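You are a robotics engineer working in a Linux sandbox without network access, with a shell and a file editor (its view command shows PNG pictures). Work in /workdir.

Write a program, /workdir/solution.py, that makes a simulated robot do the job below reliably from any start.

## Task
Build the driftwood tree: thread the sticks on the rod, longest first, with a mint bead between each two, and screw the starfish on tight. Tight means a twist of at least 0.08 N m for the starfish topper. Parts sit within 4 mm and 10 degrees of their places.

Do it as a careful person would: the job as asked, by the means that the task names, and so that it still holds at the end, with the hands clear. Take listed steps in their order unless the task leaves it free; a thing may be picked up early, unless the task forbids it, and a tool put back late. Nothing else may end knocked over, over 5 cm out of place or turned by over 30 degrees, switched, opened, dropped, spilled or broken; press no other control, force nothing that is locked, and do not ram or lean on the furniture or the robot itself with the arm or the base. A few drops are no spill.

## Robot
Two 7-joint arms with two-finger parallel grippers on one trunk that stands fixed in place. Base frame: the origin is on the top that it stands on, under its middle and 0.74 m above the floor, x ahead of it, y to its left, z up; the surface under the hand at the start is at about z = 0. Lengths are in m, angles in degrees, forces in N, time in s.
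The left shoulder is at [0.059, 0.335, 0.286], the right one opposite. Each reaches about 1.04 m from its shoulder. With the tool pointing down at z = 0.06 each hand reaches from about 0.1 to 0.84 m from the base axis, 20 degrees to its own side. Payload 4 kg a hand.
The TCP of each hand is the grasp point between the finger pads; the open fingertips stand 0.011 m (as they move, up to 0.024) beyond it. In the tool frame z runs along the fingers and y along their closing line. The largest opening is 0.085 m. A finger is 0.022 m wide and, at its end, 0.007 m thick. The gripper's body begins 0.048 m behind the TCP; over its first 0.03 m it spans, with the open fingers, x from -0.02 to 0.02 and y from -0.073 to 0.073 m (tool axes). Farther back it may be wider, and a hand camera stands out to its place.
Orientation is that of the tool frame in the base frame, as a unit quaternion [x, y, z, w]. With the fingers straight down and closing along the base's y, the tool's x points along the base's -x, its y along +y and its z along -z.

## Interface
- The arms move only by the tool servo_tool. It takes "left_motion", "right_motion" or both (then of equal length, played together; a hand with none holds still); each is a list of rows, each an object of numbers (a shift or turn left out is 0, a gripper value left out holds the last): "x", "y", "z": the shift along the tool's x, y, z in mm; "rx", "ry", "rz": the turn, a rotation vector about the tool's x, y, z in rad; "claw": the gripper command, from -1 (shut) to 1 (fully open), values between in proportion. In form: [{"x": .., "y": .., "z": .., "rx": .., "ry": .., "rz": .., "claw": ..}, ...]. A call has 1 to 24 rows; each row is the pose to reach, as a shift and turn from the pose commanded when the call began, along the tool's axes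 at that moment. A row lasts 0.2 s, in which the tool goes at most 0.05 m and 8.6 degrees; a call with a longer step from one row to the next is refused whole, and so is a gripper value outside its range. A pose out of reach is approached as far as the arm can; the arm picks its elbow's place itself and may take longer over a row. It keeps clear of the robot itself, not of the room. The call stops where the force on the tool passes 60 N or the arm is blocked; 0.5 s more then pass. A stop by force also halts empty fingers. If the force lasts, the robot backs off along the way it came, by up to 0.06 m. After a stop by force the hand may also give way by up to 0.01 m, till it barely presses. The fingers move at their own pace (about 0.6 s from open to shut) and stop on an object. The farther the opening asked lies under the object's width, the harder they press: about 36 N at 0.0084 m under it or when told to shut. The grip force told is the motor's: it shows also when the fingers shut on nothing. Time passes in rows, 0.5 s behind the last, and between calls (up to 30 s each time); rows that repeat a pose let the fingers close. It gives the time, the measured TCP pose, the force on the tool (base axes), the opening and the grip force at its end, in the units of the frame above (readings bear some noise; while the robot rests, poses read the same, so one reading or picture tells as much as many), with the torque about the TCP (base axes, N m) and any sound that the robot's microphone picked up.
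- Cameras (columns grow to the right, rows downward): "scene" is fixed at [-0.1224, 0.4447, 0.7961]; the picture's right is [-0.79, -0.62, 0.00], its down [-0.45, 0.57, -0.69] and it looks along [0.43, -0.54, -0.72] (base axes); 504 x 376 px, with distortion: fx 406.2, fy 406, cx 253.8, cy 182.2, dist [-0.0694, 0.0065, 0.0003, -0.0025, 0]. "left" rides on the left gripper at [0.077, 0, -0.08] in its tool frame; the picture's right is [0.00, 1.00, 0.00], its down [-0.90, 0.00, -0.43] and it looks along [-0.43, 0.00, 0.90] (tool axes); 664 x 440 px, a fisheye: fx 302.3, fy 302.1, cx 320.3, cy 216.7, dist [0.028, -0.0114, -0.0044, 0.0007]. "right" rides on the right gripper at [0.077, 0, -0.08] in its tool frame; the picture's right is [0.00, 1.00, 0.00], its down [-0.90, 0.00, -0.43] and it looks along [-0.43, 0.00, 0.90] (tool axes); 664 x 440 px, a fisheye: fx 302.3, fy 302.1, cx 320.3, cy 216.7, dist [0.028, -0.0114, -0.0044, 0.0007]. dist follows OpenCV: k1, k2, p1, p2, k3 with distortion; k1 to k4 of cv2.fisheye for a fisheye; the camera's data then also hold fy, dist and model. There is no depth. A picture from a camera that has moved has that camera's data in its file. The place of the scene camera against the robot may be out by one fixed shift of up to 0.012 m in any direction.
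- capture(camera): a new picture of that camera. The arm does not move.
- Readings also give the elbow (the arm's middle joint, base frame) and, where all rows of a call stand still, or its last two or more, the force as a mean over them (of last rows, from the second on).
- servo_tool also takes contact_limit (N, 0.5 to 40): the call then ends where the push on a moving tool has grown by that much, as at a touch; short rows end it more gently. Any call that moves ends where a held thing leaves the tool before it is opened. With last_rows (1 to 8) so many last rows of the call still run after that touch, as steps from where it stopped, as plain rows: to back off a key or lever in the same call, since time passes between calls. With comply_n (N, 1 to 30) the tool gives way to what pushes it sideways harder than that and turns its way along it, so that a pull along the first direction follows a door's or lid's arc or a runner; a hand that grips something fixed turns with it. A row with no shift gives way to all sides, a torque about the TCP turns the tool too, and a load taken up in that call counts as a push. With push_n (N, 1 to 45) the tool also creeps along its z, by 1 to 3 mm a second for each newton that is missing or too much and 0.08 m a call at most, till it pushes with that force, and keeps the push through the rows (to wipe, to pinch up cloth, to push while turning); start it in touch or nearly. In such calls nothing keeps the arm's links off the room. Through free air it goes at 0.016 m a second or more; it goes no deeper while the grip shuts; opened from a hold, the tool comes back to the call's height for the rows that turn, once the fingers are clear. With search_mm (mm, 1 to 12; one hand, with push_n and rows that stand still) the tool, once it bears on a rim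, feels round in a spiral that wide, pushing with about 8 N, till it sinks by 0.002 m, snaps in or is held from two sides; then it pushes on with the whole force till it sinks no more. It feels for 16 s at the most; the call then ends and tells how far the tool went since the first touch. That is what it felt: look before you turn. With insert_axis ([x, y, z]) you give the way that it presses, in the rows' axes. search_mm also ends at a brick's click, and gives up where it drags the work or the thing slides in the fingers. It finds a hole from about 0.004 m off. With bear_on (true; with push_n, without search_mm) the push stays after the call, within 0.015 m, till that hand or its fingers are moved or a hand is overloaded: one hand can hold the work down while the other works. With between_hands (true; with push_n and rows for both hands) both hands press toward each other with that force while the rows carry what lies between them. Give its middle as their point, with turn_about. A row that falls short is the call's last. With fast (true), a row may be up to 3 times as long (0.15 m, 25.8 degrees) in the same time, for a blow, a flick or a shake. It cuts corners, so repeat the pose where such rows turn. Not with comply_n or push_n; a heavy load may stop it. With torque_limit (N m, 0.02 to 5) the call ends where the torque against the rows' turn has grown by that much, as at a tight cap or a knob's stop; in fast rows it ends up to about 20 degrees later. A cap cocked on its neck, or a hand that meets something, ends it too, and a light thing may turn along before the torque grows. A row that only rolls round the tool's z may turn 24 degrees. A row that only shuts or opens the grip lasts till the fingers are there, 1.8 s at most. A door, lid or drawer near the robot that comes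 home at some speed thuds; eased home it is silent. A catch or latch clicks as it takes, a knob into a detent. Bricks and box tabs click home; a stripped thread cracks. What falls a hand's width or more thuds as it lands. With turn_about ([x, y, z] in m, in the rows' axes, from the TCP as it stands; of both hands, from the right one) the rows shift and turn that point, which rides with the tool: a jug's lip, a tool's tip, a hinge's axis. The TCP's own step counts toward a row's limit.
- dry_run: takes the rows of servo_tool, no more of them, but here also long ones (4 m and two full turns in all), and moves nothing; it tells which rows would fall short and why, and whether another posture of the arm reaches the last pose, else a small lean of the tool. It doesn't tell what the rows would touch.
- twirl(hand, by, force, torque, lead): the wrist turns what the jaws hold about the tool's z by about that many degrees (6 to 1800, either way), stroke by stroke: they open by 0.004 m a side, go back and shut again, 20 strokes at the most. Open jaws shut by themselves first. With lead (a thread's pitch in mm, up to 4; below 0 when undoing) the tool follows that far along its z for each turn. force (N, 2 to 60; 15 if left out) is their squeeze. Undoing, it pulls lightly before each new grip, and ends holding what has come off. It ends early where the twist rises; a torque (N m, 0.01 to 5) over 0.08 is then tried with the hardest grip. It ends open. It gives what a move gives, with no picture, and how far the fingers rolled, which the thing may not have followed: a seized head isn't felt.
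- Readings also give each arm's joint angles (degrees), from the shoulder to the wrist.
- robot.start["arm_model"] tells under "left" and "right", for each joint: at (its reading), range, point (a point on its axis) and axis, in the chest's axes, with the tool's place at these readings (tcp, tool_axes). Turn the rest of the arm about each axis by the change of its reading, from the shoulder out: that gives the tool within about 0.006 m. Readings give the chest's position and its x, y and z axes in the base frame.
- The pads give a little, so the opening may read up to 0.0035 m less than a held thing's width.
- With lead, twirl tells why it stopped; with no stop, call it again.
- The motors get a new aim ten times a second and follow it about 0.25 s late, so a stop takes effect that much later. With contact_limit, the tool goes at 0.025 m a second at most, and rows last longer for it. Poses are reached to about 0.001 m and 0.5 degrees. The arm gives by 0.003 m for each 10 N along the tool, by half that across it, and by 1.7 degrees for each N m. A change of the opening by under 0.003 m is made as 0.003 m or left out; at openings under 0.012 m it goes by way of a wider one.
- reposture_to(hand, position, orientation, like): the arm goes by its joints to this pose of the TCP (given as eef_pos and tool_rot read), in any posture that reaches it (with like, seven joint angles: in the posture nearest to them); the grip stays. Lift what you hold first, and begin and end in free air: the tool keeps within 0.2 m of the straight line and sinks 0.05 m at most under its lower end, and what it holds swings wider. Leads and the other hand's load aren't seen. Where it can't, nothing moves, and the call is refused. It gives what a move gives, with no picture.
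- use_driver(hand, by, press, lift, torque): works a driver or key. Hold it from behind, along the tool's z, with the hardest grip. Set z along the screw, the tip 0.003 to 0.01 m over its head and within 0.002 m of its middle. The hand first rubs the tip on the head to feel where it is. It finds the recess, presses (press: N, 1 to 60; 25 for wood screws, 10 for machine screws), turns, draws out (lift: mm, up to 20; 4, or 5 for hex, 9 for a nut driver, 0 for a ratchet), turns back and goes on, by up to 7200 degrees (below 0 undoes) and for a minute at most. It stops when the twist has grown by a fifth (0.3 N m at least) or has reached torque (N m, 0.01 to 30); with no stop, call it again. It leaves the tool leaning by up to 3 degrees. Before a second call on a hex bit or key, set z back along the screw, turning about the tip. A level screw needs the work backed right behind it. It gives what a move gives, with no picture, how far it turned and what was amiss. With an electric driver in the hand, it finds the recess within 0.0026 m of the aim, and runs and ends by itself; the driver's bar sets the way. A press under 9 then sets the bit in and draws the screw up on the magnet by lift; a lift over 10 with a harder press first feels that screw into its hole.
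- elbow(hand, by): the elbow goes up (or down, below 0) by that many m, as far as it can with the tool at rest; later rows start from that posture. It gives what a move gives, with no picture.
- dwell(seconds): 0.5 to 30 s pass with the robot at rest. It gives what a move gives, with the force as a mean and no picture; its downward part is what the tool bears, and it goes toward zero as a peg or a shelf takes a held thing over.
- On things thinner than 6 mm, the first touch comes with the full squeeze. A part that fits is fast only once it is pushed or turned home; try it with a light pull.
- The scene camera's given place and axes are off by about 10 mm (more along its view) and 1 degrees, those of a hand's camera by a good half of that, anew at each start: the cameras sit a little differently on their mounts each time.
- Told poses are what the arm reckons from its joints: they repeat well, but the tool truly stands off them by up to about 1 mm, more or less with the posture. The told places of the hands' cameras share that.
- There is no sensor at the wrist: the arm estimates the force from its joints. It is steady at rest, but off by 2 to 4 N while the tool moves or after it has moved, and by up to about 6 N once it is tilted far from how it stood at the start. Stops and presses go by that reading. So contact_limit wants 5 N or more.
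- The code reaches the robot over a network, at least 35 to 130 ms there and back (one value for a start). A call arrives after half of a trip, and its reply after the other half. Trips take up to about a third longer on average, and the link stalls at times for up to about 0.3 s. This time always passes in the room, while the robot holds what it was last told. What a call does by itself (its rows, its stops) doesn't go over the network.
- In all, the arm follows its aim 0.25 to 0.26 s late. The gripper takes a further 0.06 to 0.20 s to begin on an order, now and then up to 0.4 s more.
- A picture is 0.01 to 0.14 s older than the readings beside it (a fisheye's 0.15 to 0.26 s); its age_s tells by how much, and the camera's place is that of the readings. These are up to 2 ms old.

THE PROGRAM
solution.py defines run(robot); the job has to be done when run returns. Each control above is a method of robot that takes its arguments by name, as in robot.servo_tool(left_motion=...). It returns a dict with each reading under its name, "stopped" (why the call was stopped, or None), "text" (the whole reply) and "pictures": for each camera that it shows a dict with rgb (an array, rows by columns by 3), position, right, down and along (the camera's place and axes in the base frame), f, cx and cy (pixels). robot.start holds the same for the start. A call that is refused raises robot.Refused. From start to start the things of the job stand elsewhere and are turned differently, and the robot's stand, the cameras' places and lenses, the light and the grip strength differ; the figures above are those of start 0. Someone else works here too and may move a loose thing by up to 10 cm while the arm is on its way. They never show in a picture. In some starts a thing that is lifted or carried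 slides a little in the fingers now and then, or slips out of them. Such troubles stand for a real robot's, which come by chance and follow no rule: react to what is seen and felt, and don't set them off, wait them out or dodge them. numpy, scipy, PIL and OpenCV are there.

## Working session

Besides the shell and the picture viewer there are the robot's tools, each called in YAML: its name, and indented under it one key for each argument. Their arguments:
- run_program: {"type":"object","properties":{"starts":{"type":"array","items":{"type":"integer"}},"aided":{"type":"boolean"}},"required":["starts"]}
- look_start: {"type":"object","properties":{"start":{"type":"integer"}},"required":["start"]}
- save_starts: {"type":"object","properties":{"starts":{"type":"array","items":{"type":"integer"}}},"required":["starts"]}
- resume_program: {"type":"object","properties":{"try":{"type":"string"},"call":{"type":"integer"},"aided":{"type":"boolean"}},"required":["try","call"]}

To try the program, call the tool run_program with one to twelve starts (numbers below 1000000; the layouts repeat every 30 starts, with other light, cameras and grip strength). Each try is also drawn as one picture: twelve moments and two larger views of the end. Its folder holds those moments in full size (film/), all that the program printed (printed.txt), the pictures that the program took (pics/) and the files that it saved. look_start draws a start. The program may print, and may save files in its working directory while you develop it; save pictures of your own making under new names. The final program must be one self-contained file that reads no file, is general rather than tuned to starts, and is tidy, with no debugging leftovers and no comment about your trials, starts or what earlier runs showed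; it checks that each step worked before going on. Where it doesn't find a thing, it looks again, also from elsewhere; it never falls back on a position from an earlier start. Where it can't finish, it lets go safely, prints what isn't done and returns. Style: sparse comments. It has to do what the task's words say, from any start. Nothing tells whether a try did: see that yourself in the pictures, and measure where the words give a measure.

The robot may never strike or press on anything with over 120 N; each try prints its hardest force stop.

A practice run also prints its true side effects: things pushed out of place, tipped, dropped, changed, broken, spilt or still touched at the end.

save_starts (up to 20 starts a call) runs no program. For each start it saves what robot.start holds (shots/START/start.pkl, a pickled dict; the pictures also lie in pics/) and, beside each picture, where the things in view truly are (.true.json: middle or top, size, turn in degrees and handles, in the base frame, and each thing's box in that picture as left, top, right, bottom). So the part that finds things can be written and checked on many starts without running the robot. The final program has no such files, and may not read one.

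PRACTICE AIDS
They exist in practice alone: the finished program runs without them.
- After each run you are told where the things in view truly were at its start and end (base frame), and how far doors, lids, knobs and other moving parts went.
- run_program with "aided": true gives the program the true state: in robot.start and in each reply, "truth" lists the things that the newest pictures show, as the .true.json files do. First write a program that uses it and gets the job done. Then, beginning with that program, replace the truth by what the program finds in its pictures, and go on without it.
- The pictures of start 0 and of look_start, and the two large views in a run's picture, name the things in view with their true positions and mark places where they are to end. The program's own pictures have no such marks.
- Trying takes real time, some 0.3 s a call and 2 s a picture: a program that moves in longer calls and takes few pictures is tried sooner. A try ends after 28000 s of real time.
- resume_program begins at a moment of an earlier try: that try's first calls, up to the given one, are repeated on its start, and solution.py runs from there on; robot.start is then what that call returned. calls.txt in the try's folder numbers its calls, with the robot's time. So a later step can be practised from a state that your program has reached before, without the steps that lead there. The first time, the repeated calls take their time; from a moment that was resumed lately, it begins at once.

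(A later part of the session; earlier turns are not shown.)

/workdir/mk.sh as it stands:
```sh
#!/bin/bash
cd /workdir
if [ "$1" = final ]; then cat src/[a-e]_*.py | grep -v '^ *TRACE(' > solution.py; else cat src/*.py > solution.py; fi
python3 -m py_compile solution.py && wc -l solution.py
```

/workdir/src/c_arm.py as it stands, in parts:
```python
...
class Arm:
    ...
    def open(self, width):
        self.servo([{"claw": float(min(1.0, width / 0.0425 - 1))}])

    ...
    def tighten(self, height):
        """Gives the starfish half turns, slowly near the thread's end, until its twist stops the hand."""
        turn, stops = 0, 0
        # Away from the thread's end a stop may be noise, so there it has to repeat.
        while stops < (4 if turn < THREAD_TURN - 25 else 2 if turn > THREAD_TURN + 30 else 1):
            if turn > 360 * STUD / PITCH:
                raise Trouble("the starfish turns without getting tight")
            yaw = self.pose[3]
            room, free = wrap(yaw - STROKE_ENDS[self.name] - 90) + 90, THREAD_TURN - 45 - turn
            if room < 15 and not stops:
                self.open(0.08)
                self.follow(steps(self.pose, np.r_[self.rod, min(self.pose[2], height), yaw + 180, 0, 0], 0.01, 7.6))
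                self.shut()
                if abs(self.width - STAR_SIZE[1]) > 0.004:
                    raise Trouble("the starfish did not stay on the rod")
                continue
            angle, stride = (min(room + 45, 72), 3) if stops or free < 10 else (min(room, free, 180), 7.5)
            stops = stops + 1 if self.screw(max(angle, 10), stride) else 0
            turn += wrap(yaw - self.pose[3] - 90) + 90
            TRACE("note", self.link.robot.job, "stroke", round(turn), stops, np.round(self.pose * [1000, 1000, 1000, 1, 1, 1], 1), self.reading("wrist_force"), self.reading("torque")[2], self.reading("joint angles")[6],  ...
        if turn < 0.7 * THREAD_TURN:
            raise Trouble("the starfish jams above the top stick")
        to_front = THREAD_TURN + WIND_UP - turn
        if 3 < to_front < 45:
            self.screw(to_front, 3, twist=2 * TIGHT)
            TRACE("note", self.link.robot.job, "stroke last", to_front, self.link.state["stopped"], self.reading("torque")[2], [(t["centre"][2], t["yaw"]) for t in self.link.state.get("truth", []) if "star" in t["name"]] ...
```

```bash
cd /workdir; cut -c1-200 runs/067_start330/out.txt
```

```text
  #24 fan [0, -2, 2, 0, -6, 0] true [0, 0, 0, 0, -1, 0]
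  fit starfish [ 297.9 -158.9   44. ] [144.   0.   0.] True misfit 0.06
  #24 stock sta54(29,-138)
  #59 fan [0, -2, 0, 0, -4, 0] true [0, 0, 0, 0, -1, 0]
  #59 PLAN 11 starfish right [144.  -0. 163.] 654.4
  #63 misfit 0.04 [-1.6  0.8  0. ]
  #63 found: true-est [-1.   0.1  0. ] yaw 0 tilt 0
FAKE slide (0, 0, 0.016)
  #69 shut 0.0148 [-0.2  0.3 15.6]
  #70 held: true-est [ -0.6   0.4 -15.5] yaw 1 tilt 0
  #72 held: true-est [ -0.3   0.8 -16. ] yaw 0 tilt 1
  #79 rim 16.1 sunk 3.0 
  #79 held: true-est [ -0.4   0.5 -16.1] yaw 1 tilt 0
  #80 stroke 28 0 [267.8 -19.8 264.9 135.1  -0.2   0.2] [-1.8 -0.7 -0.4] 0.23 -102.2 [(0.247, -44.0)]
  #84 stroke 208 0 [267.7 -20.1 249.8 135.3   0.2  -0.2] [-1.2 -2.8  0.8] 0.18 -101.9 [(0.247, 136.0)]
  #88 stroke 388 0 [267.8 -20.2 249.  135.1   0.   -0.1] [-1.4  0.3  0.9] 0.14 -101.8 [(0.246, -44.0)]
  #92 stroke 568 0 [267.9 -20.2 248.6 135.   -0.    0.1] [-2.  -0.2  0.2] 0.16 -102.3 [(0.246, 136.0)]
  #96 stroke 748 0 [268.1 -20.5 248.5 134.9   0.1   0. ] [-0.4 -1.7 -0.5] -0.02 -101.9 [(0.245, -44.0)]
  #100 stroke 928 0 [268.1 -20.6 247.5 135.   -0.1  -0. ] [-0.6  1.2  1.2] 0.13 -102.0 [(0.245, 136.0)]
  #104 stroke 1108 0 [268.3 -20.7 247.4 134.7   0.1  -0.1] [-1.6 -0.6  0.1] 0.1 -102.3 [(0.244, -44.0)]
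  #108 stroke 1288 0 [268.6 -20.8 246.8 135.1  -0.3   0.2] [-1.5 -1.8  0.9] 0.05 -102.0 [(0.244, 136.0)]
  #112 stroke 1469 0 [268.3 -20.8 245.7 135.    0.1  -0.5] [-2.  -1.2  1.5] 0.18 -101.6 [(0.243, -44.0)]
  #116 stroke 1649 0 [267.9 -20.5 245.5 134.8  -0.    0. ] [ 2.   1.  -0.2] 0.04 -102.0 [(0.243, 136.0)]
  #120 stroke 1829 0 [268.3 -21.  245.5 135.    0.   -0.1] [-1.3 -1.5 -0.4] 0.03 -101.4 [(0.242, -44.0)]
  #124 stroke 2008 0 [268.  -20.7 245.1 135.8  -0.    0. ] [-2.3 -1.7  1.2] -0.04 -100.9 [(0.242, 137.0)]
  #128 stroke 2075 1 [ 268.5  -19.8  244.7 -111.    -0.     0.2] [-2.2 -2.9  1.5] -0.22 7.1 [(0.242, 84.0)]
The tree is built and the starfish is tight.
```

```bash
cd /workdir && python3 - <<'EOF'
p='src/c_arm.py'; s=open(p).read()
a='''"""Gives the starfish half turns, slowly near the thread's end, until its twist stops the hand."""'''
b='''"""Gives the starfish half turns, gripping it anew no higher than a height, until its twist stops the hand."""'''
assert a in s; open(p,'w').write(s.replace(a,b))
EOF
./mk.sh final; awk 'length>120' solution.py | wc -l; cat src/a_geom.py
```

```text
1709 solution.py
0
"""Builds the driftwood tree: sticks and beads onto the rod, then the starfish."""
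import contextlib
import functools
import itertools
import time
from dataclasses import dataclass, replace
from typing import NamedTuple

import cv2
import numpy as np
from scipy.optimize import least_squares
from scipy.spatial.transform import Rotation

# The kit, in metres. FAN is each stick's turn in the leaflet's view from above.
BOARD_SIZE, BOARD_TOP = (0.26, 0.68), 0.012
FOOT_SIZE, FOOT_TOP, ROD_TOP = 0.11, 0.052, 0.218
STICK_LENGTHS = (0.190, 0.165, 0.140, 0.115, 0.090, 0.065)
STICK_WIDTH, STICK_HEIGHT = 0.025, 0.013
BEAD_WIDTH, BEAD_HEIGHT = 0.022, 0.016
BEAD_SIZE = (BEAD_WIDTH, BEAD_WIDTH, BEAD_HEIGHT)
HOLE, STUD, PITCH = 0.008, 0.0105, 0.001  # STUD is the length of the rod's thinner, threaded end
THREAD_TURN = 2053  # degrees from setting the starfish on until it is tight
STAR_SIZE = (0.054, 0.016, 0.064)
STAR_HUB = np.array([0, 0, 0.0036])
STAR_ARMS = np.array([[np.sin(a), 0, np.cos(a)] for a in np.radians(range(0, 360, 72))])
STAR_TIPS = STAR_HUB + 0.027 * STAR_ARMS
SOCKET_AT = np.array([0, 0, -0.025])
PEG_AT, PEG_TOP = np.array([0.06, -0.115]), 0.02
LABEL_AT, LABEL_SIZE = np.array([-0.117, 0]), (0.022, 0.12)
LEAFLET_LEAN = 27
FAN, FAN_TOLERANCE = (8, -24, 20, -10, 28, -6), 10
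UPRIGHT = (0, 0)  # pitch and roll, as in RESTS: the ways in which a part can rest on the board
RESTS = {"stick": [UPRIGHT],
         "bead": [UPRIGHT, (0, 180), (0, 90), (0, -90)],
         "starfish": [UPRIGHT, (12, 93), (-12, 93), (12, -93), (-12, -93)]}

# The robot. A pose is x, y, z of the TCP, then yaw (the heading from the camera
# to the fingers), lean (above 0 the camera is low) and roll, in degrees.
SIDES = {"left": 1, "right": -1}
UPPER_ARM, FOREARM, HAND = 0.4208, 0.3143, 0.3095
PAD_HALF, SLACK, HOVER = 0.011, 0.014, 0.07
CAMERA_AT = np.array([0.077, 0.0, -0.08])
REACH = np.array([1, 1, 1, 0.003, 0.004, 0.004])  # about how far the hand sweeps per unit of a pose
CAMERA_AXES = Rotation.from_euler("xyz", [-25.5, 0, 90], degrees=True).as_matrix()
UP = np.array([0.0, 0.0, 1.0])
FINGERS_DOWN = np.diag([-1.0, 1.0, -1.0])
STROKE_ENDS = {"left": 30, "right": 135}  # the yaw at which a half turn of the starfish ends
TIGHT = 0.45  # N m; the arm's own estimate wavers by up to 0.3 while it turns
WIND_UP = 18  # degrees that the pads give under that twist
TRIES = 8


class Trouble(Exception):
    """A step did not work."""


def wrap(angle, period=360.0):
    return (angle + period / 2) % period - period / 2


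def unit(v):
    return v / np.linalg.norm(v, axis=-1, keepdims=True)


def heading(yaw):
    return np.array([np.cos(np.radians(yaw)), np.sin(np.radians(yaw)), 0.0])


def bearing(v):
    return float(np.degrees(np.arctan2(v[1], v[0])))


def turned(yaw, pitch=0.0, roll=0.0):
    return Rotation.from_euler("ZYX", [yaw, pitch, roll], degrees=True).as_matrix()


def tool_axes(pose):
    angles = np.asarray(pose, float)[..., 3:] * [1, -1, 1]
    return Rotation.from_euler("ZYX", angles, degrees=True).as_matrix() @ FINGERS_DOWN


def pose_from(position, axes):
    angles = Rotation.from_matrix(axes @ FINGERS_DOWN).as_euler("ZYX", degrees=True)
    return np.r_[position, angles * [1, -1, 1]]


def pose_with(tool_point, place, yaw, lean, roll=0.0):
    """The pose that brings a point of the tool to a place."""
    pose = np.r_[place, yaw, lean, roll].astype(float)
    pose[:3] -= tool_axes(pose) @ tool_point
    return pose


def shifted(pose, by):
    return np.r_[pose[:3] + by, pose[3:]]


def finger_tip(width):
    return np.sqrt(0.057 ** 2 - (width / 2 - 0.006) ** 2) - 0.033


def hand_balls(width):
    """Balls (x, y, z, radius) that cover the hand, in the tool frame."""
    half, tip = 500 * width, 1000 * finger_tip(width)
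    balls = [(-43, 0, -104, 25), (86, -9, -103, 20), (86, 9, -103, 20), (55, 0, -112, 14)]
    balls += [(58, y, -155, 28) for y in (-22, 22)]
    balls += [(0, y, z, 22) for y in (-28, 0, 28) for z in (-68, -90)]
    balls += [(0, 0, z, 47) for z in (-130, -170, -215, -260, -310)]
    for s in (1, -1):
        balls += [(x, s * (half + 3.5), tip - 3.5, 4) for x in (-8, 0, 8)]
        balls += [(x, s * (half + 7), tip - back, 7.5) for x in (-5, 5) for back in (12, 23, 35)]
        for x in (-7, 7):
            balls += [(x, s * (half + 12), tip - 49, 10), (x, s * (half + 25), tip - 52, 10),
                      (x, s * (38 + 0.55 * half), tip - 70, 11), (x, s * (53 + 0.25 * half), -70, 12)]
    return np.array(balls) / 1000


def shoulder_of(side):
    return np.array([0.06, 0.33 * side, 0.2858])


def arm_posture(side, poses):
    """Elbow, wrist and joint angles for each pose, with the elbow up."""
    axes = tool_axes(poses)
    shoulder = shoulder_of(side)
    wrist = poses[:, :3] - HAND * axes[:, :, 2]
    span = np.linalg.norm(wrist - shoulder, axis=1, keepdims=True)
    out = (wrist - shoulder) / span
    hinge = unit(np.cross(UP, out))
    along = np.minimum((UPPER_ARM ** 2 - FOREARM ** 2 + span ** 2) / (2 * span * UPPER_ARM), 1)
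    upper = along * out + np.sqrt(1 - along ** 2) * np.cross(out, hinge)
    elbow = shoulder + UPPER_ARM * upper
    fore = unit(wrist - elbow)
    t = np.stack([np.cross(hinge, fore), hinge, fore], 1) @ axes
    joints = [-side * np.arctan2(out[:, 1], out[:, 0]),
              np.arctan2((upper * np.cross(hinge, UP)).sum(1), upper[:, 2]),
              np.zeros(len(poses)),
              np.arccos(np.clip((upper * fore).sum(1), -1, 1)),
              side * np.arctan2(t[:, 1, 2], t[:, 0, 2]),
              np.arccos(np.clip(t[:, 2, 2], -1, 1)),
              side * np.arctan2(-t[:, 2, 1], t[:, 2, 0])]
    return elbow, wrist, np.degrees(joints).T


def joint_room(joints):
    """How far postures are from the ends of a comfortable range, in degrees."""
    j = abs(joints.T)
    return np.min([88 - j[0], 2 * (joints[:, 1] + 34), 3 * (141 - j[3]), j[3] - 35,
                   155 - j[4], 2 * (j[5] - 10), 114 - j[5], 135 - j[6]], 0)


def box_gaps(balls, boxes):
    """The least gap between each set of balls (sets, balls, 4) and the boxes (centre, axes, size)."""
    gaps = np.full(len(balls), np.inf)
    for centre, axes, size in boxes:
        over = abs((balls[..., :3] - centre) @ axes) - np.asarray(size) / 2
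        gap = np.linalg.norm(np.maximum(over, 0), axis=-1) + np.minimum(over.max(-1), 0)
        gaps = np.minimum(gaps, (gap - balls[..., 3]).min(-1))
    return gaps
```

```bash
cd /workdir && cat src/d_bench.py
```

```text
def limb_box(a, b, width):
    along = unit(b - a)
    across = unit(np.cross(along, [0.3, 1.0, 0.1]))
    axes = np.c_[along, across, np.cross(along, across)]
    return (a + b) / 2, axes, (np.linalg.norm(b - a) + width, width, width)


def arm_boxes(arm):
    pose, elbow = arm.pose, arm.reading("elbow")
    axes = tool_axes(pose)
    return [(pose[:3] + axes @ [0, 0, -0.03], axes, (0.04, 0.15, 0.11)),
            (pose[:3] + axes @ [0.025, 0, -0.21], axes, (0.17, 0.11, 0.26)),
            limb_box(elbow, pose[:3] - HAND * axes[:, 2], 0.14), limb_box(elbow, shoulder_of(arm.side), 0.14)]


def block(x, y, size_x, size_y, bottom, top):
    return np.array([x, y, (bottom + top) / 2]), np.eye(3), (size_x, size_y, top - bottom)


def padded(part):
    return part.centre, part.axes, np.add(part.size, [0.008, 0.012, 0.004])


class Bench:
    """What stands where, and the arms' ways between those things."""

    def __init__(self, arms):
        self.arms = arms
        self.middle = None
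        self.leaflet = None
        self.loose = []
        self.misses = []  # the grasps that have failed since the last one that worked
        self.stack = []  # the parts on the rod

    @property
    def built(self):
        return len(self.stack)

    @property
    def places(self):
        """Where the parts go, from the bottom up. The starfish is set on so that it faces front once tight."""
        parts, seat = [], FOOT_TOP
        for length, fan in zip(STICK_LENGTHS, FAN):
            layers = [("bead", BEAD_SIZE), ("stick", (length, STICK_WIDTH, STICK_HEIGHT))]
            for kind, size in layers if parts else layers[1:]:
                parts.append(Part(kind, np.r_[self.middle, seat + size[2] / 2], turned(90 + fan), size))
                seat += size[2]
        top = np.r_[self.middle, ROD_TOP + STAR_SIZE[2] / 2]
        return parts + [Part("starfish", top, turned(90 + THREAD_TURN), STAR_SIZE)]

    def askew(self, limit):
        """The sticks on the rod that are turned too far from their places, each with the turn back."""
        turns = [(stick, wrap(90 + fan - stick.yaw, 180)) for stick, fan in zip(self.stack[::2], FAN)]
        return [(stick, turn) for stick, turn in turns if abs(turn) > limit]

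    def doubted(self, part):
        return any(np.linalg.norm(miss.part.centre[:2] - part.centre[:2]) < 0.015 for miss in self.misses)

    def drawn_back(self, pose, height, slant=0.7):
        """A pose lifted up and away from the tree."""
        return shifted(pose, height * (UP + slant * heading(bearing(pose[:2] - self.middle))))

    def board(self):
        return block(*self.middle, *BOARD_SIZE, 0, BOARD_TOP)

    def ground(self):
        return [block(0.3, 0, 3, 3, -0.5, 0), self.board()]

    def tree(self, *but, finished=False):
        layers = self.places[:-1] if finished else self.stack
        return [block(*self.middle, 0.008, 0.008, 0, ROD_TOP)] + [padded(part) for part in layers if part not in but]

    def foot(self):
        return [block(*self.middle, FOOT_SIZE, FOOT_SIZE, 0, FOOT_TOP),
                block(*self.middle, FOOT_SIZE + 0.014, FOOT_SIZE + 0.014, 0, BOARD_TOP + 0.01)]

    def fixtures(self):
        """The peg on the board, the limits of the work space and the robot's stand."""
        x, y = self.middle
        return [block(*self.middle + PEG_AT, 0.008, 0.008, 0, PEG_TOP),
                block(x + 0.86, y, 1, 3, 0, 2), block(x, y - 1.14, 3, 1, 0, 2),
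                block(0, 0, 0.09, 0.09, 0, 1), block(0, 0, 0.18, 0.12, 0, 0.12),
                block(0.06, 0.33, 0.1, 0.1, 0, 0.3), block(0.06, -0.33, 0.1, 0.1, 0, 0.3)]

    def surroundings(self, *but):
        return [part.box for part in self.loose if part not in but] + [self.leaflet] + self.fixtures()

    def obstacles(self, *but, finished=False):
        return self.foot() + self.tree(*but, finished=finished) + self.surroundings(*but)

    def other(self, arm):
        return self.arms[0] if arm is self.arms[1] else self.arms[1]

    def parking(self, arm):
        return np.array([0.38, self.middle[1] + 0.45 * arm.side, 0.26, 90 * arm.side, 0, 0])

    def leeway(self, arm, poses, balls, boxes):
        """For each pose, the gap to the boxes (behind the fingers, also to the ground) and the room in the joints."""
        boxes = boxes + [block(*self.parking(self.other(arm))[:2], 0.15, 0.22, 0.23, 0.65)]
        elbow, wrist, joints = arm_posture(arm.side, poses)
        hand = poses[:, None, :3] + balls[:, :3] @ tool_axes(poses).transpose(0, 2, 1)
        limbs = [elbow + t * (wrist - elbow) for t in (0, 0.25, 0.5, 0.75)] + [(2 * elbow + shoulder_of(arm.side)) / 3]
        centres = np.concatenate([hand, np.stack(limbs, 1)], 1)
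        radii = np.broadcast_to(np.r_[balls[:, 3], [0.055] * len(limbs)][:, None], centres.shape[:2] + (1,))
        placed = np.concatenate([centres, radii], 2)
        body = placed[:, np.flatnonzero(balls[:, 2] < -0.06)]
        return np.minimum(box_gaps(placed, boxes), box_gaps(body, self.ground())), joint_room(joints)

    def clearance(self, arm, poses):
        """The leeway of the hand as it is, with its load, from everything."""
        balls = hand_balls(arm.width)
        if arm.load is not None:
            balls = np.r_[balls, arm.load.balls]
        return self.leeway(arm, poses, balls, self.ground() + self.obstacles() + arm_boxes(self.other(arm)))

    def route(self, arm, goal):
        """Corners of a clear way from where the hand is to the goal."""
        start = arm.pose
        gaps, rooms = self.clearance(arm, np.array([start, goal]))

        def clear(corners):
            poses = np.concatenate([steps(a, b, 0.012, 3.0) for a, b in zip(corners, corners[1:])])
            if joint_room(arm_posture(arm.side, poses)[2]).min() < min(0, rooms.min()) - 1:
                return False
            gone = np.cumsum(np.linalg.norm(np.diff(poses, axis=0, prepend=[start]) * REACH, axis=1))
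            wanted = np.minimum(gaps[0] + 0.15 * gone, gaps[1] + 0.15 * (gone[-1] - gone)) - 0.004
            return (self.clearance(arm, poses)[0] >= np.minimum(wanted, 0.018)).all()

        def length(corners):
            return np.linalg.norm(np.diff(corners, axis=0) * REACH, axis=1).sum()

        turn = wrap(goal[3] - start[3])
        ends = [np.r_[goal[:3], start[3] + t, goal[4:]] for t in (turn, turn - np.copysign(360, turn))]
        scatter = np.random.default_rng(0)
        for slant, spread in itertools.product((0, 0.7), (0, 0.3, 0.6, 1, 1, 1)):
            ways = []
            for end in ends:
                ways.append([start, end])
                for lift in (0, 0.03, 0.07) if spread == 0 else scatter.uniform(-0.15, 0.15, 60):
                    height = max(start[2], end[2]) + lift
                    up, over = (self.drawn_back(p, max(0, height - p[2]), slant) for p in (start, end))
                    detour = scatter.normal([0.04, 0, 0.06, 0, 0, 0], [0.09, 0.12, 0.08, 25, 22, 0])
                    via = (up + over) / 2 + spread * detour
                    ways += [[start, up, via, over, end], [start, up, via, end], [start, via, over, end]]
            for way in sorted(ways, key=length):
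                if clear(way):
                    return way
        raise Trouble(f"the {arm.name} hand has no clear way")

    def travel(self, arm, goal):
        """Goes to a pose in stages, short enough to keep the elbow in its place."""
        way = self.route(arm, goal)
        stride = 0.04 if arm.load is None else 0.025
        legs = [steps(a, b, stride) for a, b in zip(way, way[1:]) if not np.allclose(a, b)]
        poses = np.concatenate(legs + [way[-1:]])
        swing = np.cumsum(abs(np.diff(arm_posture(arm.side, np.r_[way[:1], poses])[2], axis=0)).max(1))
        stages = swing * np.ceil(swing[-1] / 40) // (swing[-1] + 1)
        for stage in np.unique(stages):
            arm.raise_elbow(self.clearance(arm, arm.pose[None])[0][0])
            stopped = arm.follow(poses[stages == stage])
            if arm.load is not None and arm.slipped:
                raise Trouble(f"the {arm.load.kind} slipped out of the fingers")
            if stopped:
                raise Trouble(f"the {arm.name} hand was stopped: {stopped}")
        if np.linalg.norm(arm.pose[:3] - goal[:3]) > 0.008:
            raise Trouble(f"the {arm.name} hand fell short")
```

```bash
cd /workdir && wc src/b_see.py && sed -n 1,300p src/b_see.py
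```

```text
  592  3786 29429 src/b_see.py
def meet(origin, rays, box):
    """Which of the rays meet the box."""
    centre, axes, size = box
    ends = [((centre - origin) @ axes + way * np.array(size) / 2) / (rays @ axes + 1e-12) for way in (1, -1)]
    return np.minimum(*ends).max(-1).clip(0) <= np.maximum(*ends).min(-1)


@dataclass(eq=False)
class Part:
    """A part's box: x runs along it, z along its hole. It is sure when seen to rest upright on the ground."""
    kind: str
    centre: np.ndarray
    axes: np.ndarray
    size: tuple
    sure: bool = True

    @property
    def box(self):
        return self.centre, self.axes, self.size

    @property
    def yaw(self):
        return bearing(self.axes[:, 0])

    @property
    def upright(self):
        return abs(self.axes[2, 2]) > 0.97

    @property
    def top(self):
        return self.centre + self.axes[:, 2] * self.size[2] / 2

    @property
    def bottom(self):
        return self.centre - self.axes[:, 2] * self.size[2] / 2

    @property
    def prongs(self):
        """Boxes round what sticks out of a starfish: its tips and, when it lies, its socket."""
        if self.kind != "starfish":
            return []
        prongs = [(tip, [0.003] * 3) for tip in STAR_TIPS] + [(SOCKET_AT, (0.018, 0.014, 0.022))] * (not self.upright)
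        return [(self.centre + self.axes @ place, self.axes, size) for place, size in prongs]

    @property
    def balls(self):
        radius = max(self.size[1:]) / 2
        reach = max(0.0, self.size[0] / 2 - radius)
        spots = np.linspace(-reach, reach, 1 + int(np.ceil(reach / 0.008)))
        return np.array([[*(self.centre + s * self.axes[:, 0]), radius] for s in spots])

    def in_tool(self, pose):
        axes = tool_axes(pose)
        return replace(self, centre=axes.T @ (self.centre - pose[:3]), axes=axes.T @ self.axes)

    def in_room(self, pose):
        axes = tool_axes(pose)
        return replace(self, centre=pose[:3] + axes @ self.centre, axes=axes @ self.axes)

    def carrier(self, centre, axes):
        """For a part in the tool frame, the hand's pose that gives it this centre and these axes."""
        tool = axes @ self.axes.T
        return pose_from(centre - tool @ self.centre, tool)


class View:
    """A hand camera's picture. The arm's measured mount corrects the camera's told place."""

    def __init__(self, picture, arm):
        self.picture, self.arm = picture, arm
        self.width = arm.width
        self.told = np.array([picture["right"], picture["down"], picture["along"]], float).T
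        tool = self.told @ CAMERA_AXES.T
        self.pose = pose_from(np.array(picture["position"]) - tool @ CAMERA_AT, tool)
        rgb = np.array(picture["rgb"], np.float32)
        self.red_clipped, self.glare, _ = cv2.split(np.float32(cv2.blur(rgb, (3, 3)) > 245))
        rgb[..., 0] += 4 * np.clip(rgb[..., 0] - 247, 0, None)  # clipped red was brighter still
        smooth = np.log(cv2.GaussianBlur(rgb, (0, 0), 0.8) + 4)
        # Brightness, redness and blueness, all as logarithms.
        self.tones = np.dstack([np.log(rgb.mean(2) + 12), smooth[..., [0, 2]] - smooth[..., [1]]])

    @property
    def origin(self):
        return np.array(self.picture["position"]) + self.told @ self.arm.mount[:3]

    @property
    def axes(self):
        return self.told @ Rotation.from_rotvec(self.arm.mount[3:]).as_matrix()

    def stretch(self, angle):
        return 1 + sum(k * angle ** (2 * i + 2) for i, k in enumerate(self.picture["dist"]))

    def pixels(self, points):
        p = self.picture
        c = (points - self.origin) @ self.axes
        radius = np.hypot(c[..., :1], c[..., 1:2]) + 1e-12
        angle = np.minimum(np.arctan2(radius, c[..., 2:]), 1.4)
        return [p["cx"], p["cy"]] + c[..., :2] / radius * angle * self.stretch(angle) * [p["f"], p["fy"]]

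    def rays(self, pixels):
        p = self.picture
        flat = (pixels - np.array([p["cx"], p["cy"]])) / [p["f"], p["fy"]]
        angle = radius = np.linalg.norm(flat, axis=-1, keepdims=True) + 1e-12
        for _ in range(6):
            angle = radius / self.stretch(angle)
        return np.concatenate([np.sin(angle) * flat / radius, np.cos(angle)], -1) @ self.axes.T

    def on_level(self, point, z):
        """Where the line of sight through a point meets a height."""
        ray = point - self.origin
        return self.origin + ray * (z - self.origin[2]) / ray[2]

    def sample(self, image, points, outside=0.0):
        uv = self.pixels(points).astype(np.float32)
        return cv2.remap(image, uv[..., 0], uv[..., 1], cv2.INTER_LINEAR, borderValue=outside)

    def unhidden(self):
        """1 where the picture shows the room, 0 on the fingers and outside the lens."""
        p = self.picture
        mask = np.zeros(self.tones.shape[:2], np.float32)
        cv2.circle(mask, (int(p["cx"]), int(p["cy"])), int(1.08 * p["f"]), 1, -1)
        balls = hand_balls(self.width)
        balls = balls[balls[:, 2] > -0.075]
        centres = self.pose[:3] + balls[:, :3] @ tool_axes(self.pose).T
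        radii = p["f"] * (balls[:, 3] + 0.003) / np.linalg.norm(centres - self.origin, axis=1)
        for (u, v), radius in zip(self.pixels(centres), radii):
            cv2.circle(mask, (int(u), int(v)), int(radius), 0, -1)
        return mask

    def clear_of(self, boxes):
        """Like unhidden, but also 0 where the picture shows one of the boxes."""
        rows, cols = self.unhidden.shape
        rays = self.rays(np.dstack(np.meshgrid(np.arange(0.5, cols, 2), np.arange(0.5, rows, 2))))
        clear = np.ones(rays.shape[:2], np.float32)
        for box in boxes:
            clear[meet(self.origin, rays, box)] = 0
        return self.unhidden * cv2.resize(clear, (cols, rows))

    def balance(self, middle):
        """Makes the tones relative to the board's, as last seen where little of it shows."""
        points = grid([*middle, BOARD_TOP], BOARD_SIZE[0] / 2 - 0.015, BOARD_SIZE[1] / 2 - 0.015, 0.004)
        shown = self.sample(self.unhidden, points) > 0.99
        shown &= abs(points[..., :2] - middle).max(-1) > FOOT_SIZE / 2 + 0.015
        shown &= unit(self.origin - points)[..., 2] > 0.35
        tones = self.sample(self.tones, points)[shown]
        if len(tones) > 1200:
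            yellow = tones[:, 1] + tones[:, 2]
            self.arm.board_tone = np.median(tones[abs(yellow - np.percentile(yellow, 30)) < 0.05], 0)
        if self.arm.slate_tone is None:
            slate = grid([*middle, FOOT_TOP], 0.04, 0.04, 0.004)
            self.arm.slate_tone = np.median(self.sample(self.tones, slate), (0, 1))
        # Clipping hides how warm the board's colour is. The dark slate is never clipped and sets a bound.
        self.arm.board_tone[1] = max(self.arm.board_tone[1], self.arm.slate_tone[1] + 0.135)
        self.arm.board_tone[2] = min(self.arm.board_tone[2], self.arm.slate_tone[2] - 0.25)
        self.tones = self.tones - self.arm.board_tone.astype(np.float32)
        np.maximum(self.tones[..., 1], -0.05, out=self.tones[..., 1], where=self.red_clipped > 0)
        return self


def grid(centre, half_x, half_y, step, axes=np.eye(3)):
    """Points of a plane; x runs along the columns."""
    x, y = (np.arange(-round(half / step), round(half / step) + 1) * step for half in (half_x, half_y))
    return np.asarray(centre) + x[None, :, None] * axes[:, 0] + y[:, None, None] * axes[:, 1]


def summit(score, points, at=None):
    """The point of a grid where a score peaks, between the cells."""
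    row, col = at or np.array(np.unravel_index(score[1:-1, 1:-1].argmax(), score[1:-1, 1:-1].shape)) + 1
    point = points[row, col].copy()
    for r, c in ((1, 0), (0, 1)):
        before, peak, after = score[row - r, col - c], score[row, col], score[row + r, col + c]
        offset = (after - before) / (2 * max(2 * peak - before - after, 1e-9))
        point += np.clip(offset, -1, 1) * (points[row + r, col + c] - points[row, col])
    return point, float(score[row, col])


def disc_contrast(image, radius):
    """How much darker than its rim a disc (radius in cells) is, everywhere."""
    reach = int(1.5 * radius) + 1
    far = np.hypot(*np.mgrid[-reach:reach + 1, -reach:reach + 1]) / radius
    used = (far > 0.4) & (far < 1.5)
    kernel = np.clip((far - 1) / 0.15, -1, 1)
    kernel = (kernel - kernel[used].mean()) * used
    return cv2.filter2D(image, -1, 2 * kernel / abs(kernel).sum())


def find_foot(view):
    """The middle of the slate's top: a square, darker and bluer than what lies on its four sides."""
    step = 0.002
    points = grid([0.35, 0, FOOT_TOP], 0.28, 0.4, step)
    tones = view.sample(view.tones, points)
    tones[..., 2] -= 0.2 * view.sample(view.glare, points)  # glare bleaches the board
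    shown = view.sample(view.unhidden, points)
    side = round(FOOT_SIZE / step)

    def contrast(image):
        sides = [np.roll(cv2.blur(image, size), way * (side // 2 + 10), axis)
                 for axis, size in enumerate(((side, 19), (19, side))) for way in (1, -1)]
        return np.clip(cv2.blur(image, (side, side)) - np.max(sides, 0), 0, None)

    score = np.sqrt(contrast(tones[..., 2]) * contrast(-tones[..., 0])) * (cv2.blur(shown, (side + 10,) * 2) > 0.99)
    centre, sureness = summit(score, points)
    if sureness < 0.2:
        return None
    for yaw in (0, 90):
        edges = []
        for way in (turned(yaw), turned(yaw + 180)):
            strip = grid(centre + way[:, 0] * FOOT_SIZE / 2, 0.014, 0.03, 0.00025, way)
            profile = view.sample(view.tones, strip).mean(0) @ [1, 0, -1]
            rise = np.convolve(np.gradient(profile), np.hanning(9), "same")
            weight = np.clip(rise - rise.max() / 2, 0, None)
            # Where the camera sees a side wall, that edge is not the top's.
            if (view.origin - centre) @ way[:, 0] < FOOT_SIZE / 2:
                edges.append(weight @ strip.mean(0) / weight.sum() - way[:, 0] * FOOT_SIZE / 2)
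        centre = np.mean(edges, 0)
    return centre


def find_rod_tip(view, near):
    step = 0.0002
    points = grid([*near, ROD_TOP], 0.008, 0.008, step)
    score = -disc_contrast(view.sample(view.tones, points)[..., 0], 0.0028 / step)
    return summit(score[25:-25, 25:-25], points[25:-25, 25:-25])


def ramp(value, low, high):
    return np.clip((value - low) / (high - low), 0, 1)


def likeness(kind, tones):
    """How much tones look like a kind of part, or like the starfish's brass socket."""
    light, red, blue = np.moveaxis(tones, -1, 0)
    if kind == "stick":
        colour = ramp(blue, 0.02, 0.08) * ramp(blue, 0.26, 0.2) * ramp(red, -0.17, -0.11) * ramp(red, 0.08, 0.04)
    elif kind == "bead":
        colour = ramp(1.5 * red + blue, -0.08, -0.22) * ramp(blue, 0, 0.06)
    elif kind == "starfish":
        colour = ramp(red + 0.2 * np.clip(light, -0.3, 0), 0.08, 0.22)
    else:
        colour = ramp(red + blue, -0.08, -0.3) * ramp(blue, -0.1, -0.25)
    return colour * ramp(light, -1.6, -1.3)


def find_holes(view, centre, half_x, half_y, z=BOARD_TOP + STICK_HEIGHT):
    """Dark round spots on a level, each with whether mint lies round it."""
    step = 0.0005
    points = grid([*centre, z], half_x + 0.01, half_y + 0.01, step)
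    tones = view.sample(view.tones, points)
    shown = view.sample(view.unhidden, points) > 0.99
    red = np.ma.array(tones[..., 1], mask=view.sample(view.red_clipped * view.glare, points) > 0.5)
    score = disc_contrast(tones[..., 0], HOLE / 2 / step)
    peaks = (score == cv2.dilate(score, np.ones((21, 21)))) & (score > 0.15)
    turns = np.linspace(0, 2 * np.pi, 16, endpoint=False)
    ring = np.round(0.0065 / step * np.array([np.sin(turns), np.cos(turns)])).astype(int)
    holes = []
    for row, col in np.argwhere(peaks[20:-20, 20:-20]) + 20:
        rim = tones[row + ring[0], col + ring[1]]
        dark = tones[row - 3:row + 4, col - 3:col + 4, 0].mean()
        light = np.median(rim[:, 0])
        if shown[row + ring[0], col + ring[1]].all() and rim[:, 0].min() - dark > max(0.3, 0.6 * (light - dark)):
            mint = np.ma.median(red[row - 14:row + 15, col - 14:col + 15]) < -0.12
            holes.append((summit(score, points, (row, col))[0], bool(mint)))
    return holes


def hole_near(view, part, reach):
    """A point on the line of sight to a part's hole, even from low down, or None."""
    step = 0.0004
    sight = unit(view.origin - part.top)
    across = unit(np.cross(part.axes[:, 2], sight))
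    squash = max(sight @ part.axes[:, 2], 0.3)
    points = grid(part.top, 0.014, reach / squash + 0.008, step, np.c_[across, np.cross(sight, across) * squash])
    light = view.sample(view.tones, points)[..., 0]
    soft = cv2.blur(light, (5, 5))
    rim = np.min([np.roll(soft, np.round(16 * heading(a)[:2]).astype(int), (0, 1)) for a in range(0, 360, 45)], 0)
    score = disc_contrast(light, HOLE / 2 / step) * (cv2.dilate(rim - soft, np.ones((7, 7))) > 0.15)
    point, contrast = summit(score[18:-18, 18:-18], points[18:-18, 18:-18])
    return point if contrast > 0.15 else None


def still_there(view, part, boxes):
    """False only where the view shows the part's place, unhidden by the boxes, without it."""
    sight = np.linspace(np.r_[view.origin, 0], np.r_[part.top, 0.005], 30)
    if box_gaps(sight[None], boxes)[0] < 0 or view.sample(view.unhidden, part.top[None, None]) < 1:
        return True
    if part.kind == "stick":
        hole = hole_near(view, part, 0.004)
        return hole is not None and abs(hole - part.top)[2] < 0.002
    tones = view.sample(view.tones, grid(part.centre + 0.003 * part.axes[:, 2], 0.005, 0.005, 0.001))
    return likeness(part.kind, tones).mean() > 0.4


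def adjust(arm, sightings, heights):
    """Fits the camera's mount and some points of known height to sightings (view, point's index, pixel)."""
    def misses(x):
        arm.mount = x[:6] / 1000
        points = x[6:].reshape(-1, 3) / 1000
        seen = [view.pixels(points[[k for v, k, _ in sightings if v is view]]) for view in views]
        return np.r_[(np.concatenate(seen) - wanted).ravel(), x[:6] / 25, (points[:, 2] - heights) * 500]
```

```bash
cd /workdir && sed -n 301,700p src/b_see.py
```

```text
    views = list(dict.fromkeys(view for view, _, _ in sightings))
    wanted = np.array([v.pixels(point) for view in views for v, _, point in sightings if v is view])
    guess = [np.mean([point for _, i, point in sightings if i == k], 0) for k in range(len(heights))]
    fit = least_squares(misses, 1000 * np.r_[arm.mount, np.ravel(guess)], loss="soft_l1", f_scale=0.4)
    error = float(np.median(abs(misses(fit.x)[:wanted.size])))
    return fit.x[6:].reshape(-1, 3) / 1000, error


def calibrate(arm, views):
    """Measures the camera's mount. Returns the rod's place, or None if the views don't agree on it."""
    def feet():
        found = [(view, 0, find_foot(view)) for view in views]
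        return [s for s in found if s[2] is not None and abs(s[2] - s[0].origin)[:2].max() < FOOT_SIZE / 2]

    arm.mount = np.zeros(6)
    if len(feet()) < 3:
        return None
    points, error = adjust(arm, feet(), [FOOT_TOP])
    for reach in (0.018, 0.006):
        sightings, points = feet(), [np.r_[points[0, :2], FOOT_TOP]]
        for view in views:
            for hole, mint in find_holes(view, points[0][:2], BOARD_SIZE[0] / 2 - 0.01, BOARD_SIZE[1] / 2):
                hole = view.on_level(hole, BOARD_TOP + (BEAD_HEIGHT if mint else STICK_HEIGHT))
                if unit(view.origin - hole)[2] < 0.74:
                    continue
                apart = np.linalg.norm(np.array(points) - hole, axis=1)
                if apart.min() > reach:
                    points.append(hole)
                sightings.append((view, int(apart.argmin()) if apart.min() <= reach else len(apart), hole))
        points, error = adjust(arm, sightings, np.array(points)[:, 2])
    tips = [find_rod_tip(view, points[0, :2]) for view, index, _ in sightings if index == 0]
    tips = [tip[:2] for tip, sureness in tips if sureness > 0.05]
    return np.mean(tips + [points[0, :2]], 0) if tips and error < 1 else None


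def stick_by_colour(view, centre, length=None):
    """The stick that lies round a hole, or None."""
    step = 0.002
    wood = np.where(view.unhidden > 0, likeness("stick", view.tones), np.float32("nan"))

    def strip_at(yaw, half):
        return view.sample(wood, grid(centre, half, 0.024, step, turned(yaw)), np.nan)

    def alone(strip):
        """Leaves out the neighbours: they have no twin across the hole."""
        return np.fmin(strip, strip[::-1, ::-1])

    def ridge(strip, choose):
        return choose(*(strip[9:16].mean(0) - side.mean(0) for side in (strip[:3], strip[-3:])))

    def strength(yaw, half):
        rise = ridge(alone(strip_at(yaw, half)), np.fmin)
        return np.nansum(rise) / len(rise)

    yaw = max(range(0, 180, 4), key=lambda a: strength(a, 0.05))
    height = strength(yaw, 0.026)
    if height < 0.3:
        return None
    along, across = np.arange(-55, 56) * step, np.arange(-10, 11) * step
    for _ in range(3):
        strip = strip_at(yaw, along[-1])
        rise = ridge(strip, np.fmax) - height / 2
        ends = []
        for run in (rise[55:], rise[55::-1]):
            end = np.nancumsum(run).argmax()
            if end < 52 and np.isfinite(run[end:end + 3]).all():
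                ends.append((end + 0.5) * step)
        whole = len(ends) == 2 and np.ptp(ends) < 0.014
        measured = length or (sum(ends) if whole else 2 * min(ends, default=0.06))
        strip = alone(strip)
        weight = np.clip((strip[2:-2] - strip[9:16].mean(0)) / height + 0.75, 0, 0.5)
        used = (abs(along) < measured / 2 - 0.005) & (abs(along) > 0.008) & (weight.sum(0) > 1)
        if used.sum() > 8:
            line = np.polyfit(along[used], across @ weight[:, used] / weight[:, used].sum(0), 1)
            yaw += np.degrees(np.arctan(line[0]))
    size = min(STICK_LENGTHS, key=lambda size: abs(size - measured))
    return Part("stick", centre, turned(yaw), (size, STICK_WIDTH, STICK_HEIGHT), sure=whole)


def stick_by_rim(view, centre, length=None):
    """The stick round a hole where glare has left only its dark rim, or None."""
    points = grid(centre, 0.11, 0.11, 0.001)
    light = cv2.GaussianBlur(view.sample(view.tones, points)[..., 0], (0, 0), 0.7)
    rim = ramp(cv2.morphologyEx(light, cv2.MORPH_BLACKHAT, np.ones((11, 11))), 0.02, 0.12)
    rim[view.sample(view.unhidden, points) < 0.99] = np.nan
    strips = {yaw: cv2.warpAffine(rim, cv2.getRotationMatrix2D((110, 110), yaw, 1), rim.shape)[95:126]
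              for yaw in range(180)}
    along, size = abs(np.arange(-110, 111)) / 1000, length or STICK_LENGTHS[-1]
    for _ in range(2):
        yaw = max(strips, key=lambda a: np.nansum(strips[a][np.r_[:6, -6:0]][:, along < size / 2] - 0.3))
        profile = strips[yaw].max(0)
        profile -= np.nan_to_num(profile[(along > 0.008) & (along < 0.03)]).mean() / 2
        size = length or max(STICK_LENGTHS, key=lambda size: np.nansum(profile[along < size / 2 + 0.005]))
    if (profile[along < size / 2] <= 0).mean() > 0.35:
        return None
    whole = np.isfinite(profile[along < size / 2 + 0.008]).all()
    return Part("stick", centre, turned(yaw), (size, STICK_WIDTH, STICK_HEIGHT), sure=whole)


def flat_parts(view, middle, centre, half_x, half_y, length=None):
    """The sticks and beads in an area that lie with their holes up."""
    parts = []
    for hole, mint in find_holes(view, centre, half_x, half_y):
        ground = ground_under(hole, middle)
        if mint:
            centre = view.on_level(hole, ground + BEAD_HEIGHT) - UP * BEAD_HEIGHT / 2
            parts.append(Part("bead", centre, np.eye(3), BEAD_SIZE))
        else:
            centre = view.on_level(hole, ground + STICK_HEIGHT) - UP * STICK_HEIGHT / 2
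            glaring = view.sample(view.glare, grid(centre, 0.04, 0.04, 0.004)).mean() > 0.15
            parts.append((stick_by_rim if glaring else stick_by_colour)(view, centre, length))
    return [part for part in parts if part]


def parts_with_holes(views, middle):
    """Every whole sighting of a flat part; first those that the most and the steepest views agree on."""
    sightings = [(unit(view.origin - part.centre)[2] ** 6, part) for view in views
                 for part in flat_parts(view, middle, middle - [0.02, 0], 0.19, 0.44) if part.sure]

    def support(weight, part):
        return weight + sum(more for more, other in sightings
                            if other.size == part.size and np.linalg.norm(other.centre - part.centre) < 0.008)

    return [part for _, part in sorted(sightings, key=lambda sighting: -support(*sighting))]


def shows(view, part):
    points = grid(part.top, part.size[0] / 2 - 0.008, part.size[1] / 2 - 0.005, 0.002, part.axes)
    return likeness(part.kind, view.sample(view.tones, points)).mean() > 0.75


def ground_under(point, middle):
    off = abs(point[:2] - middle)
    if off.max() < FOOT_SIZE / 2:
        return FOOT_TOP
    return BOARD_TOP if (off < np.array(BOARD_SIZE) / 2).all() else 0.0


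def find_leaflet(views, middle):
    """The box of the leaflet, from its white lower edge on the table behind the board, or None."""
    points = grid([middle[0] + 0.175, middle[1], 0], 0.04, 0.36, 0.001)[::5]
    edge = []
    for view in views:
        white = view.sample(view.tones, points)[..., 2] > 0.1
        shown = view.sample(view.unhidden, points).min(1) > 0.99
        first = np.cumsum(0.5 - white, axis=1).argmax(1)
        edge += [points[row, first[row]] for row in np.flatnonzero(shown & (first < white.shape[1] - 10))]
    if len(edge) < 40:
        return None
    x, y = np.array(edge)[:, :2].T
    lines = itertools.product(np.arange(-0.1, 0.1, 0.004), np.arange(x.min(), x.max(), 0.001))
    on = max((abs(x - x0 - slope * (y - middle[1])) < 0.002 for slope, x0 in lines), key=np.sum)
    line = np.polyfit(y[on], x[on], 1)
    low, high = np.percentile(y[on], (0.5, 99.5))
    axes = turned(-np.degrees(np.arctan(line[0])), LEAFLET_LEAN)
    foot = np.array([np.polyval(line, (low + high) / 2), (low + high) / 2, 0])
    return foot + axes @ [0.02, 0, 0.15], axes, (0.04, high - low + 0.03, 0.3)


def filling(part):
    """Balls that fill a part round its middle, and which of them are brass."""
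    if part.kind == "stick":
        end = 500 * part.size[0] - 6
        balls = [(x, y, 0, 6.5) for x in np.linspace(-end, end, int(end / 3)) for y in (-5, 5)]
    elif part.kind == "bead":
        balls = [(*(out * heading(a)[:2]), z, radius) for a in range(0, 360, 30)
                 for out, z, radius in ((3, 0, 8), (6.2, 4.5, 3.5), (6.2, -4.5, 3.5))]
    else:
        balls = [(*(1000 * STAR_HUB + s * arm), min(7.0, 1.5 + 0.26 * (27 - s)))
                 for arm in STAR_ARMS for s in (3, 7, 11, 14, 17, 19.5, 22, 24, 25.5, 27)]
    socket = [(*(4.3 * heading(a)[:2]), z, 3) for a in range(0, 360, 45) for z in (-29, -25.5, -22, -18.5, -15)]
    filled = np.array(balls + socket * (part.kind == "starfish")) / 1000
    return filled, np.arange(len(filled)) >= len(balls)


def sight_of(part, view, clear):
    """Rays round a part; for each, whether it is clear, and how much the picture is like the part and like brass."""
    half = max(part.size) / 2 + 0.014
    points = grid(part.centre, half, half, half / 46, np.linalg.svd([part.centre - view.origin])[2][::-1].T)
    tones = view.sample(view.tones, points)
    shown = view.sample(clear, points) > 0.99
    brass = likeness("socket", tones) * shown * (part.kind == "starfish")
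    return view.origin, unit(points - view.origin), shown, np.maximum(likeness(part.kind, tones) * shown, brass), brass


def fit_outline(part, sights, placing, guesses):
    """The part placed so that its outline fits the sights best, and the share of it that doesn't fit.

    placing maps a list of numbers to a centre and axes.
    """
    balls, socket = filling(part)

    def gaps(x, origin, rays):
        centre, axes = placing(x)
        to = centre + balls[:, :3] @ axes.T - origin
        return np.sqrt(abs((to ** 2).sum(1) - (rays @ to.T) ** 2)) - balls[:, 3]

    def misses(x, samples, soft):
        out = []
        for origin, rays, alike, brass in samples:
            gap = gaps(x, origin, rays)
            out += [0.5 - 0.5 * np.tanh(gap.min(1) / soft) - alike,
                    brass * (0.5 + 0.5 * np.tanh(gap[:, socket].min(1, initial=1) / soft))]
        return np.concatenate(out)

    rough = [(origin, rays[::3, ::3][shown[::3, ::3]], *(cv2.blur(m, (5, 5))[::3, ::3][shown[::3, ::3]] for m in masks))
             for origin, rays, shown, *masks in sights]
    soft = 0.001 + max(part.size) / 40
    fits = [least_squares(misses, guess, args=(rough, soft), method="lm", ftol=1e-3) for guess in guesses]
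    x = min(fits, key=lambda fit: fit.cost).x
    fine = []
    for origin, rays, shown, alike, brass in sights:
        used = shown & (gaps(x, origin, rays).min(-1) < np.where(alike > 0.5, 0.012, 0.004))
        fine.append((origin, rays[used], alike[used], brass[used]))
    area = sum(alike.sum() for _, _, alike, _ in fine)
    if area < 20:
        return part, np.inf
    best = least_squares(misses, x, args=(fine, soft / 3), method="lm", ftol=1e-4)
    centre, axes = placing(best.x)
    return replace(part, centre=centre, axes=axes), 2 * best.cost / area


def spot(part, looks, middle, leaflet):
    """Roughly where the looks (view, mask) agree on a part's colour and size, or None."""
    step = 0.004
    looks = [(view, clear * (1 - view.red_clipped * view.arm.dazzled)) for view, clear in looks]
    images = [np.dstack([likeness(part.kind, view.tones) * clear, clear]) for view, clear in looks]
    cells = grid([0, 0, 0], part.size[0] / 2 + 0.024, part.size[0] / 2 + 0.024, step)
    kernels = {}
    for yaw in range(0, 180, 10):
        over = (abs(cells @ turned(yaw)) - np.array(part.size) / 2)[..., :2].max(-1)
        inside, rim = over < 0, (over > 0.006) & (over < 0.02)
        kernels[yaw] = inside / inside.sum() - rim / rim.sum()
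    options = []
    for z in np.arange(0.008, 0.12 if part.kind == "stick" else 0.08, 0.008):
        points = grid([*middle, z], 0.3, 0.6, step)
        alike, shown = np.moveaxis(sum(view.sample(image, points) for (view, _), image in zip(looks, images)), -1, 0)
        depth, aside, _ = np.moveaxis((points - leaflet[0]) @ leaflet[1], -1, 0)
        free = (depth < -leaflet[2][0] / 2 - 0.004) | (abs(aside) > leaflet[2][1] / 2)
        solid = ramp(alike / np.maximum(shown, 2), 0.5, 0.85) * free
        options += [(*summit(cv2.filter2D(solid, -1, kernel), points), yaw) for yaw, kernel in kernels.items()]
    centre, score, yaw = max(options, key=lambda option: option[1])
    return replace(part, centre=centre, axes=turned(yaw), sure=False) if score > 0.12 else None


def outline(part, looks, middle):
    """A roughly known part as it stands or lies, and the share of it that doesn't fit."""
    sights = [sight for sight in (sight_of(part, *look) for look in looks) if sight[3].sum() > 100]
    if len(sights) < 2:
        return part, np.inf
    near = 1000 * part.centre
    turns = {"stick": [(part.yaw, pitch, 0) for pitch in (-20, 0, 20)],
             "bead": [(yaw, 0, 80) for yaw in range(0, 180, 45)],
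             "starfish": [(yaw, 0, 70) for yaw in range(0, 360, 45)]}[part.kind]
    found, misfit = fit_outline(replace(part, sure=False), sights, lambda x: (x[:3] / 1000, turned(*x[3:])),
                                [[*near, *turn] for turn in turns])
    if part.kind == "stick":
        found.axes = turned(found.yaw, -np.degrees(np.arcsin(found.axes[2, 0])))
    if part.kind == "bead":
        across = unit(np.cross(found.axes[:, 2], UP))
        found.axes = np.c_[across, np.cross(found.axes[:, 2], across), found.axes[:, 2]]
    if part.kind == "starfish":
        grounds = {ground_under(part.centre + 0.017 * heading(a), middle) for a in range(45, 360, 90)}
        standing, miss = min((fit_outline(replace(part, sure=True), sights,
                                          lambda x, z=ground + part.size[2] / 2: (np.r_[x[:2] / 1000, z], turned(x[2])),
                                          [[*near[:2], yaw] for yaw in range(0, 180, 45)]) for ground in grounds),
                             key=lambda fit: fit[1])
        if miss < 1.3 * misfit or found.axes[2, 2] > 0.97:
            found, misfit = standing, miss
    TRACE("fit", None, found, misfit)
    return found, misfit


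def fan_seen(sticks, looks):
    """The yaws of the sticks on the rod, from the outline of them all; in doubt, those that they are given with."""
    def cover(stick, turn):
        box = stick.centre, turned(stick.yaw + turn), np.subtract(stick.size, 0.003)
        return np.concatenate([meet(origin, rays[shown], box) for origin, rays, shown, _, _ in sights])

    tree = replace(sticks[0], centre=np.mean([stick.centre for stick in sticks], 0))
    sights = [sight_of(tree, *look) for look in looks]
    wood = np.concatenate([alike[shown] for _, _, shown, alike, _ in sights]) - 0.5
    turns = np.array(sorted(range(-90, 90, 2), key=abs))
    covers = np.array([[cover(stick, turn) for turn in turns] for stick in sticks])
    best = np.zeros(len(sticks), int)
    for i in [*range(len(sticks))] * 3:
        others = np.delete(covers[range(len(sticks)), best], i, 0).any(0)
        best[i] = (covers[i] @ (wood * ~others) - np.minimum(abs(turns), 20)).argmax()
    return [stick.yaw + turn for stick, turn in zip(sticks, turns[best])]
```

```bash
cd /workdir && ./mk.sh final && grep -c TRACE solution.py; python3 - <<'EOF'
import ast,re
s=open('/workdir/solution.py').read(); t=ast.parse(s)
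names=set()
for n in ast.walk(t):
    if isinstance(n,(ast.FunctionDef,ast.ClassDef)): names.add(n.name)
for n in t.body:
    if isinstance(n,ast.Assign):
        for x in ast.walk(n.targets[0]):
            if isinstance(x,ast.Name): names.add(x.id)
    if isinstance(n,(ast.Import,ast.ImportFrom)):
        for a in n.names: names.add(a.asname or a.name)
print([n for n in names if len(re.findall(r'\b'+n+r'\b',s))<2])
print(re.findall(r'open\("|truth|pickle',s))
EOF
cp solution.py final_v6.py; cp -r src src_v13
```

```text
1709 solution.py
0
[]
[]
```

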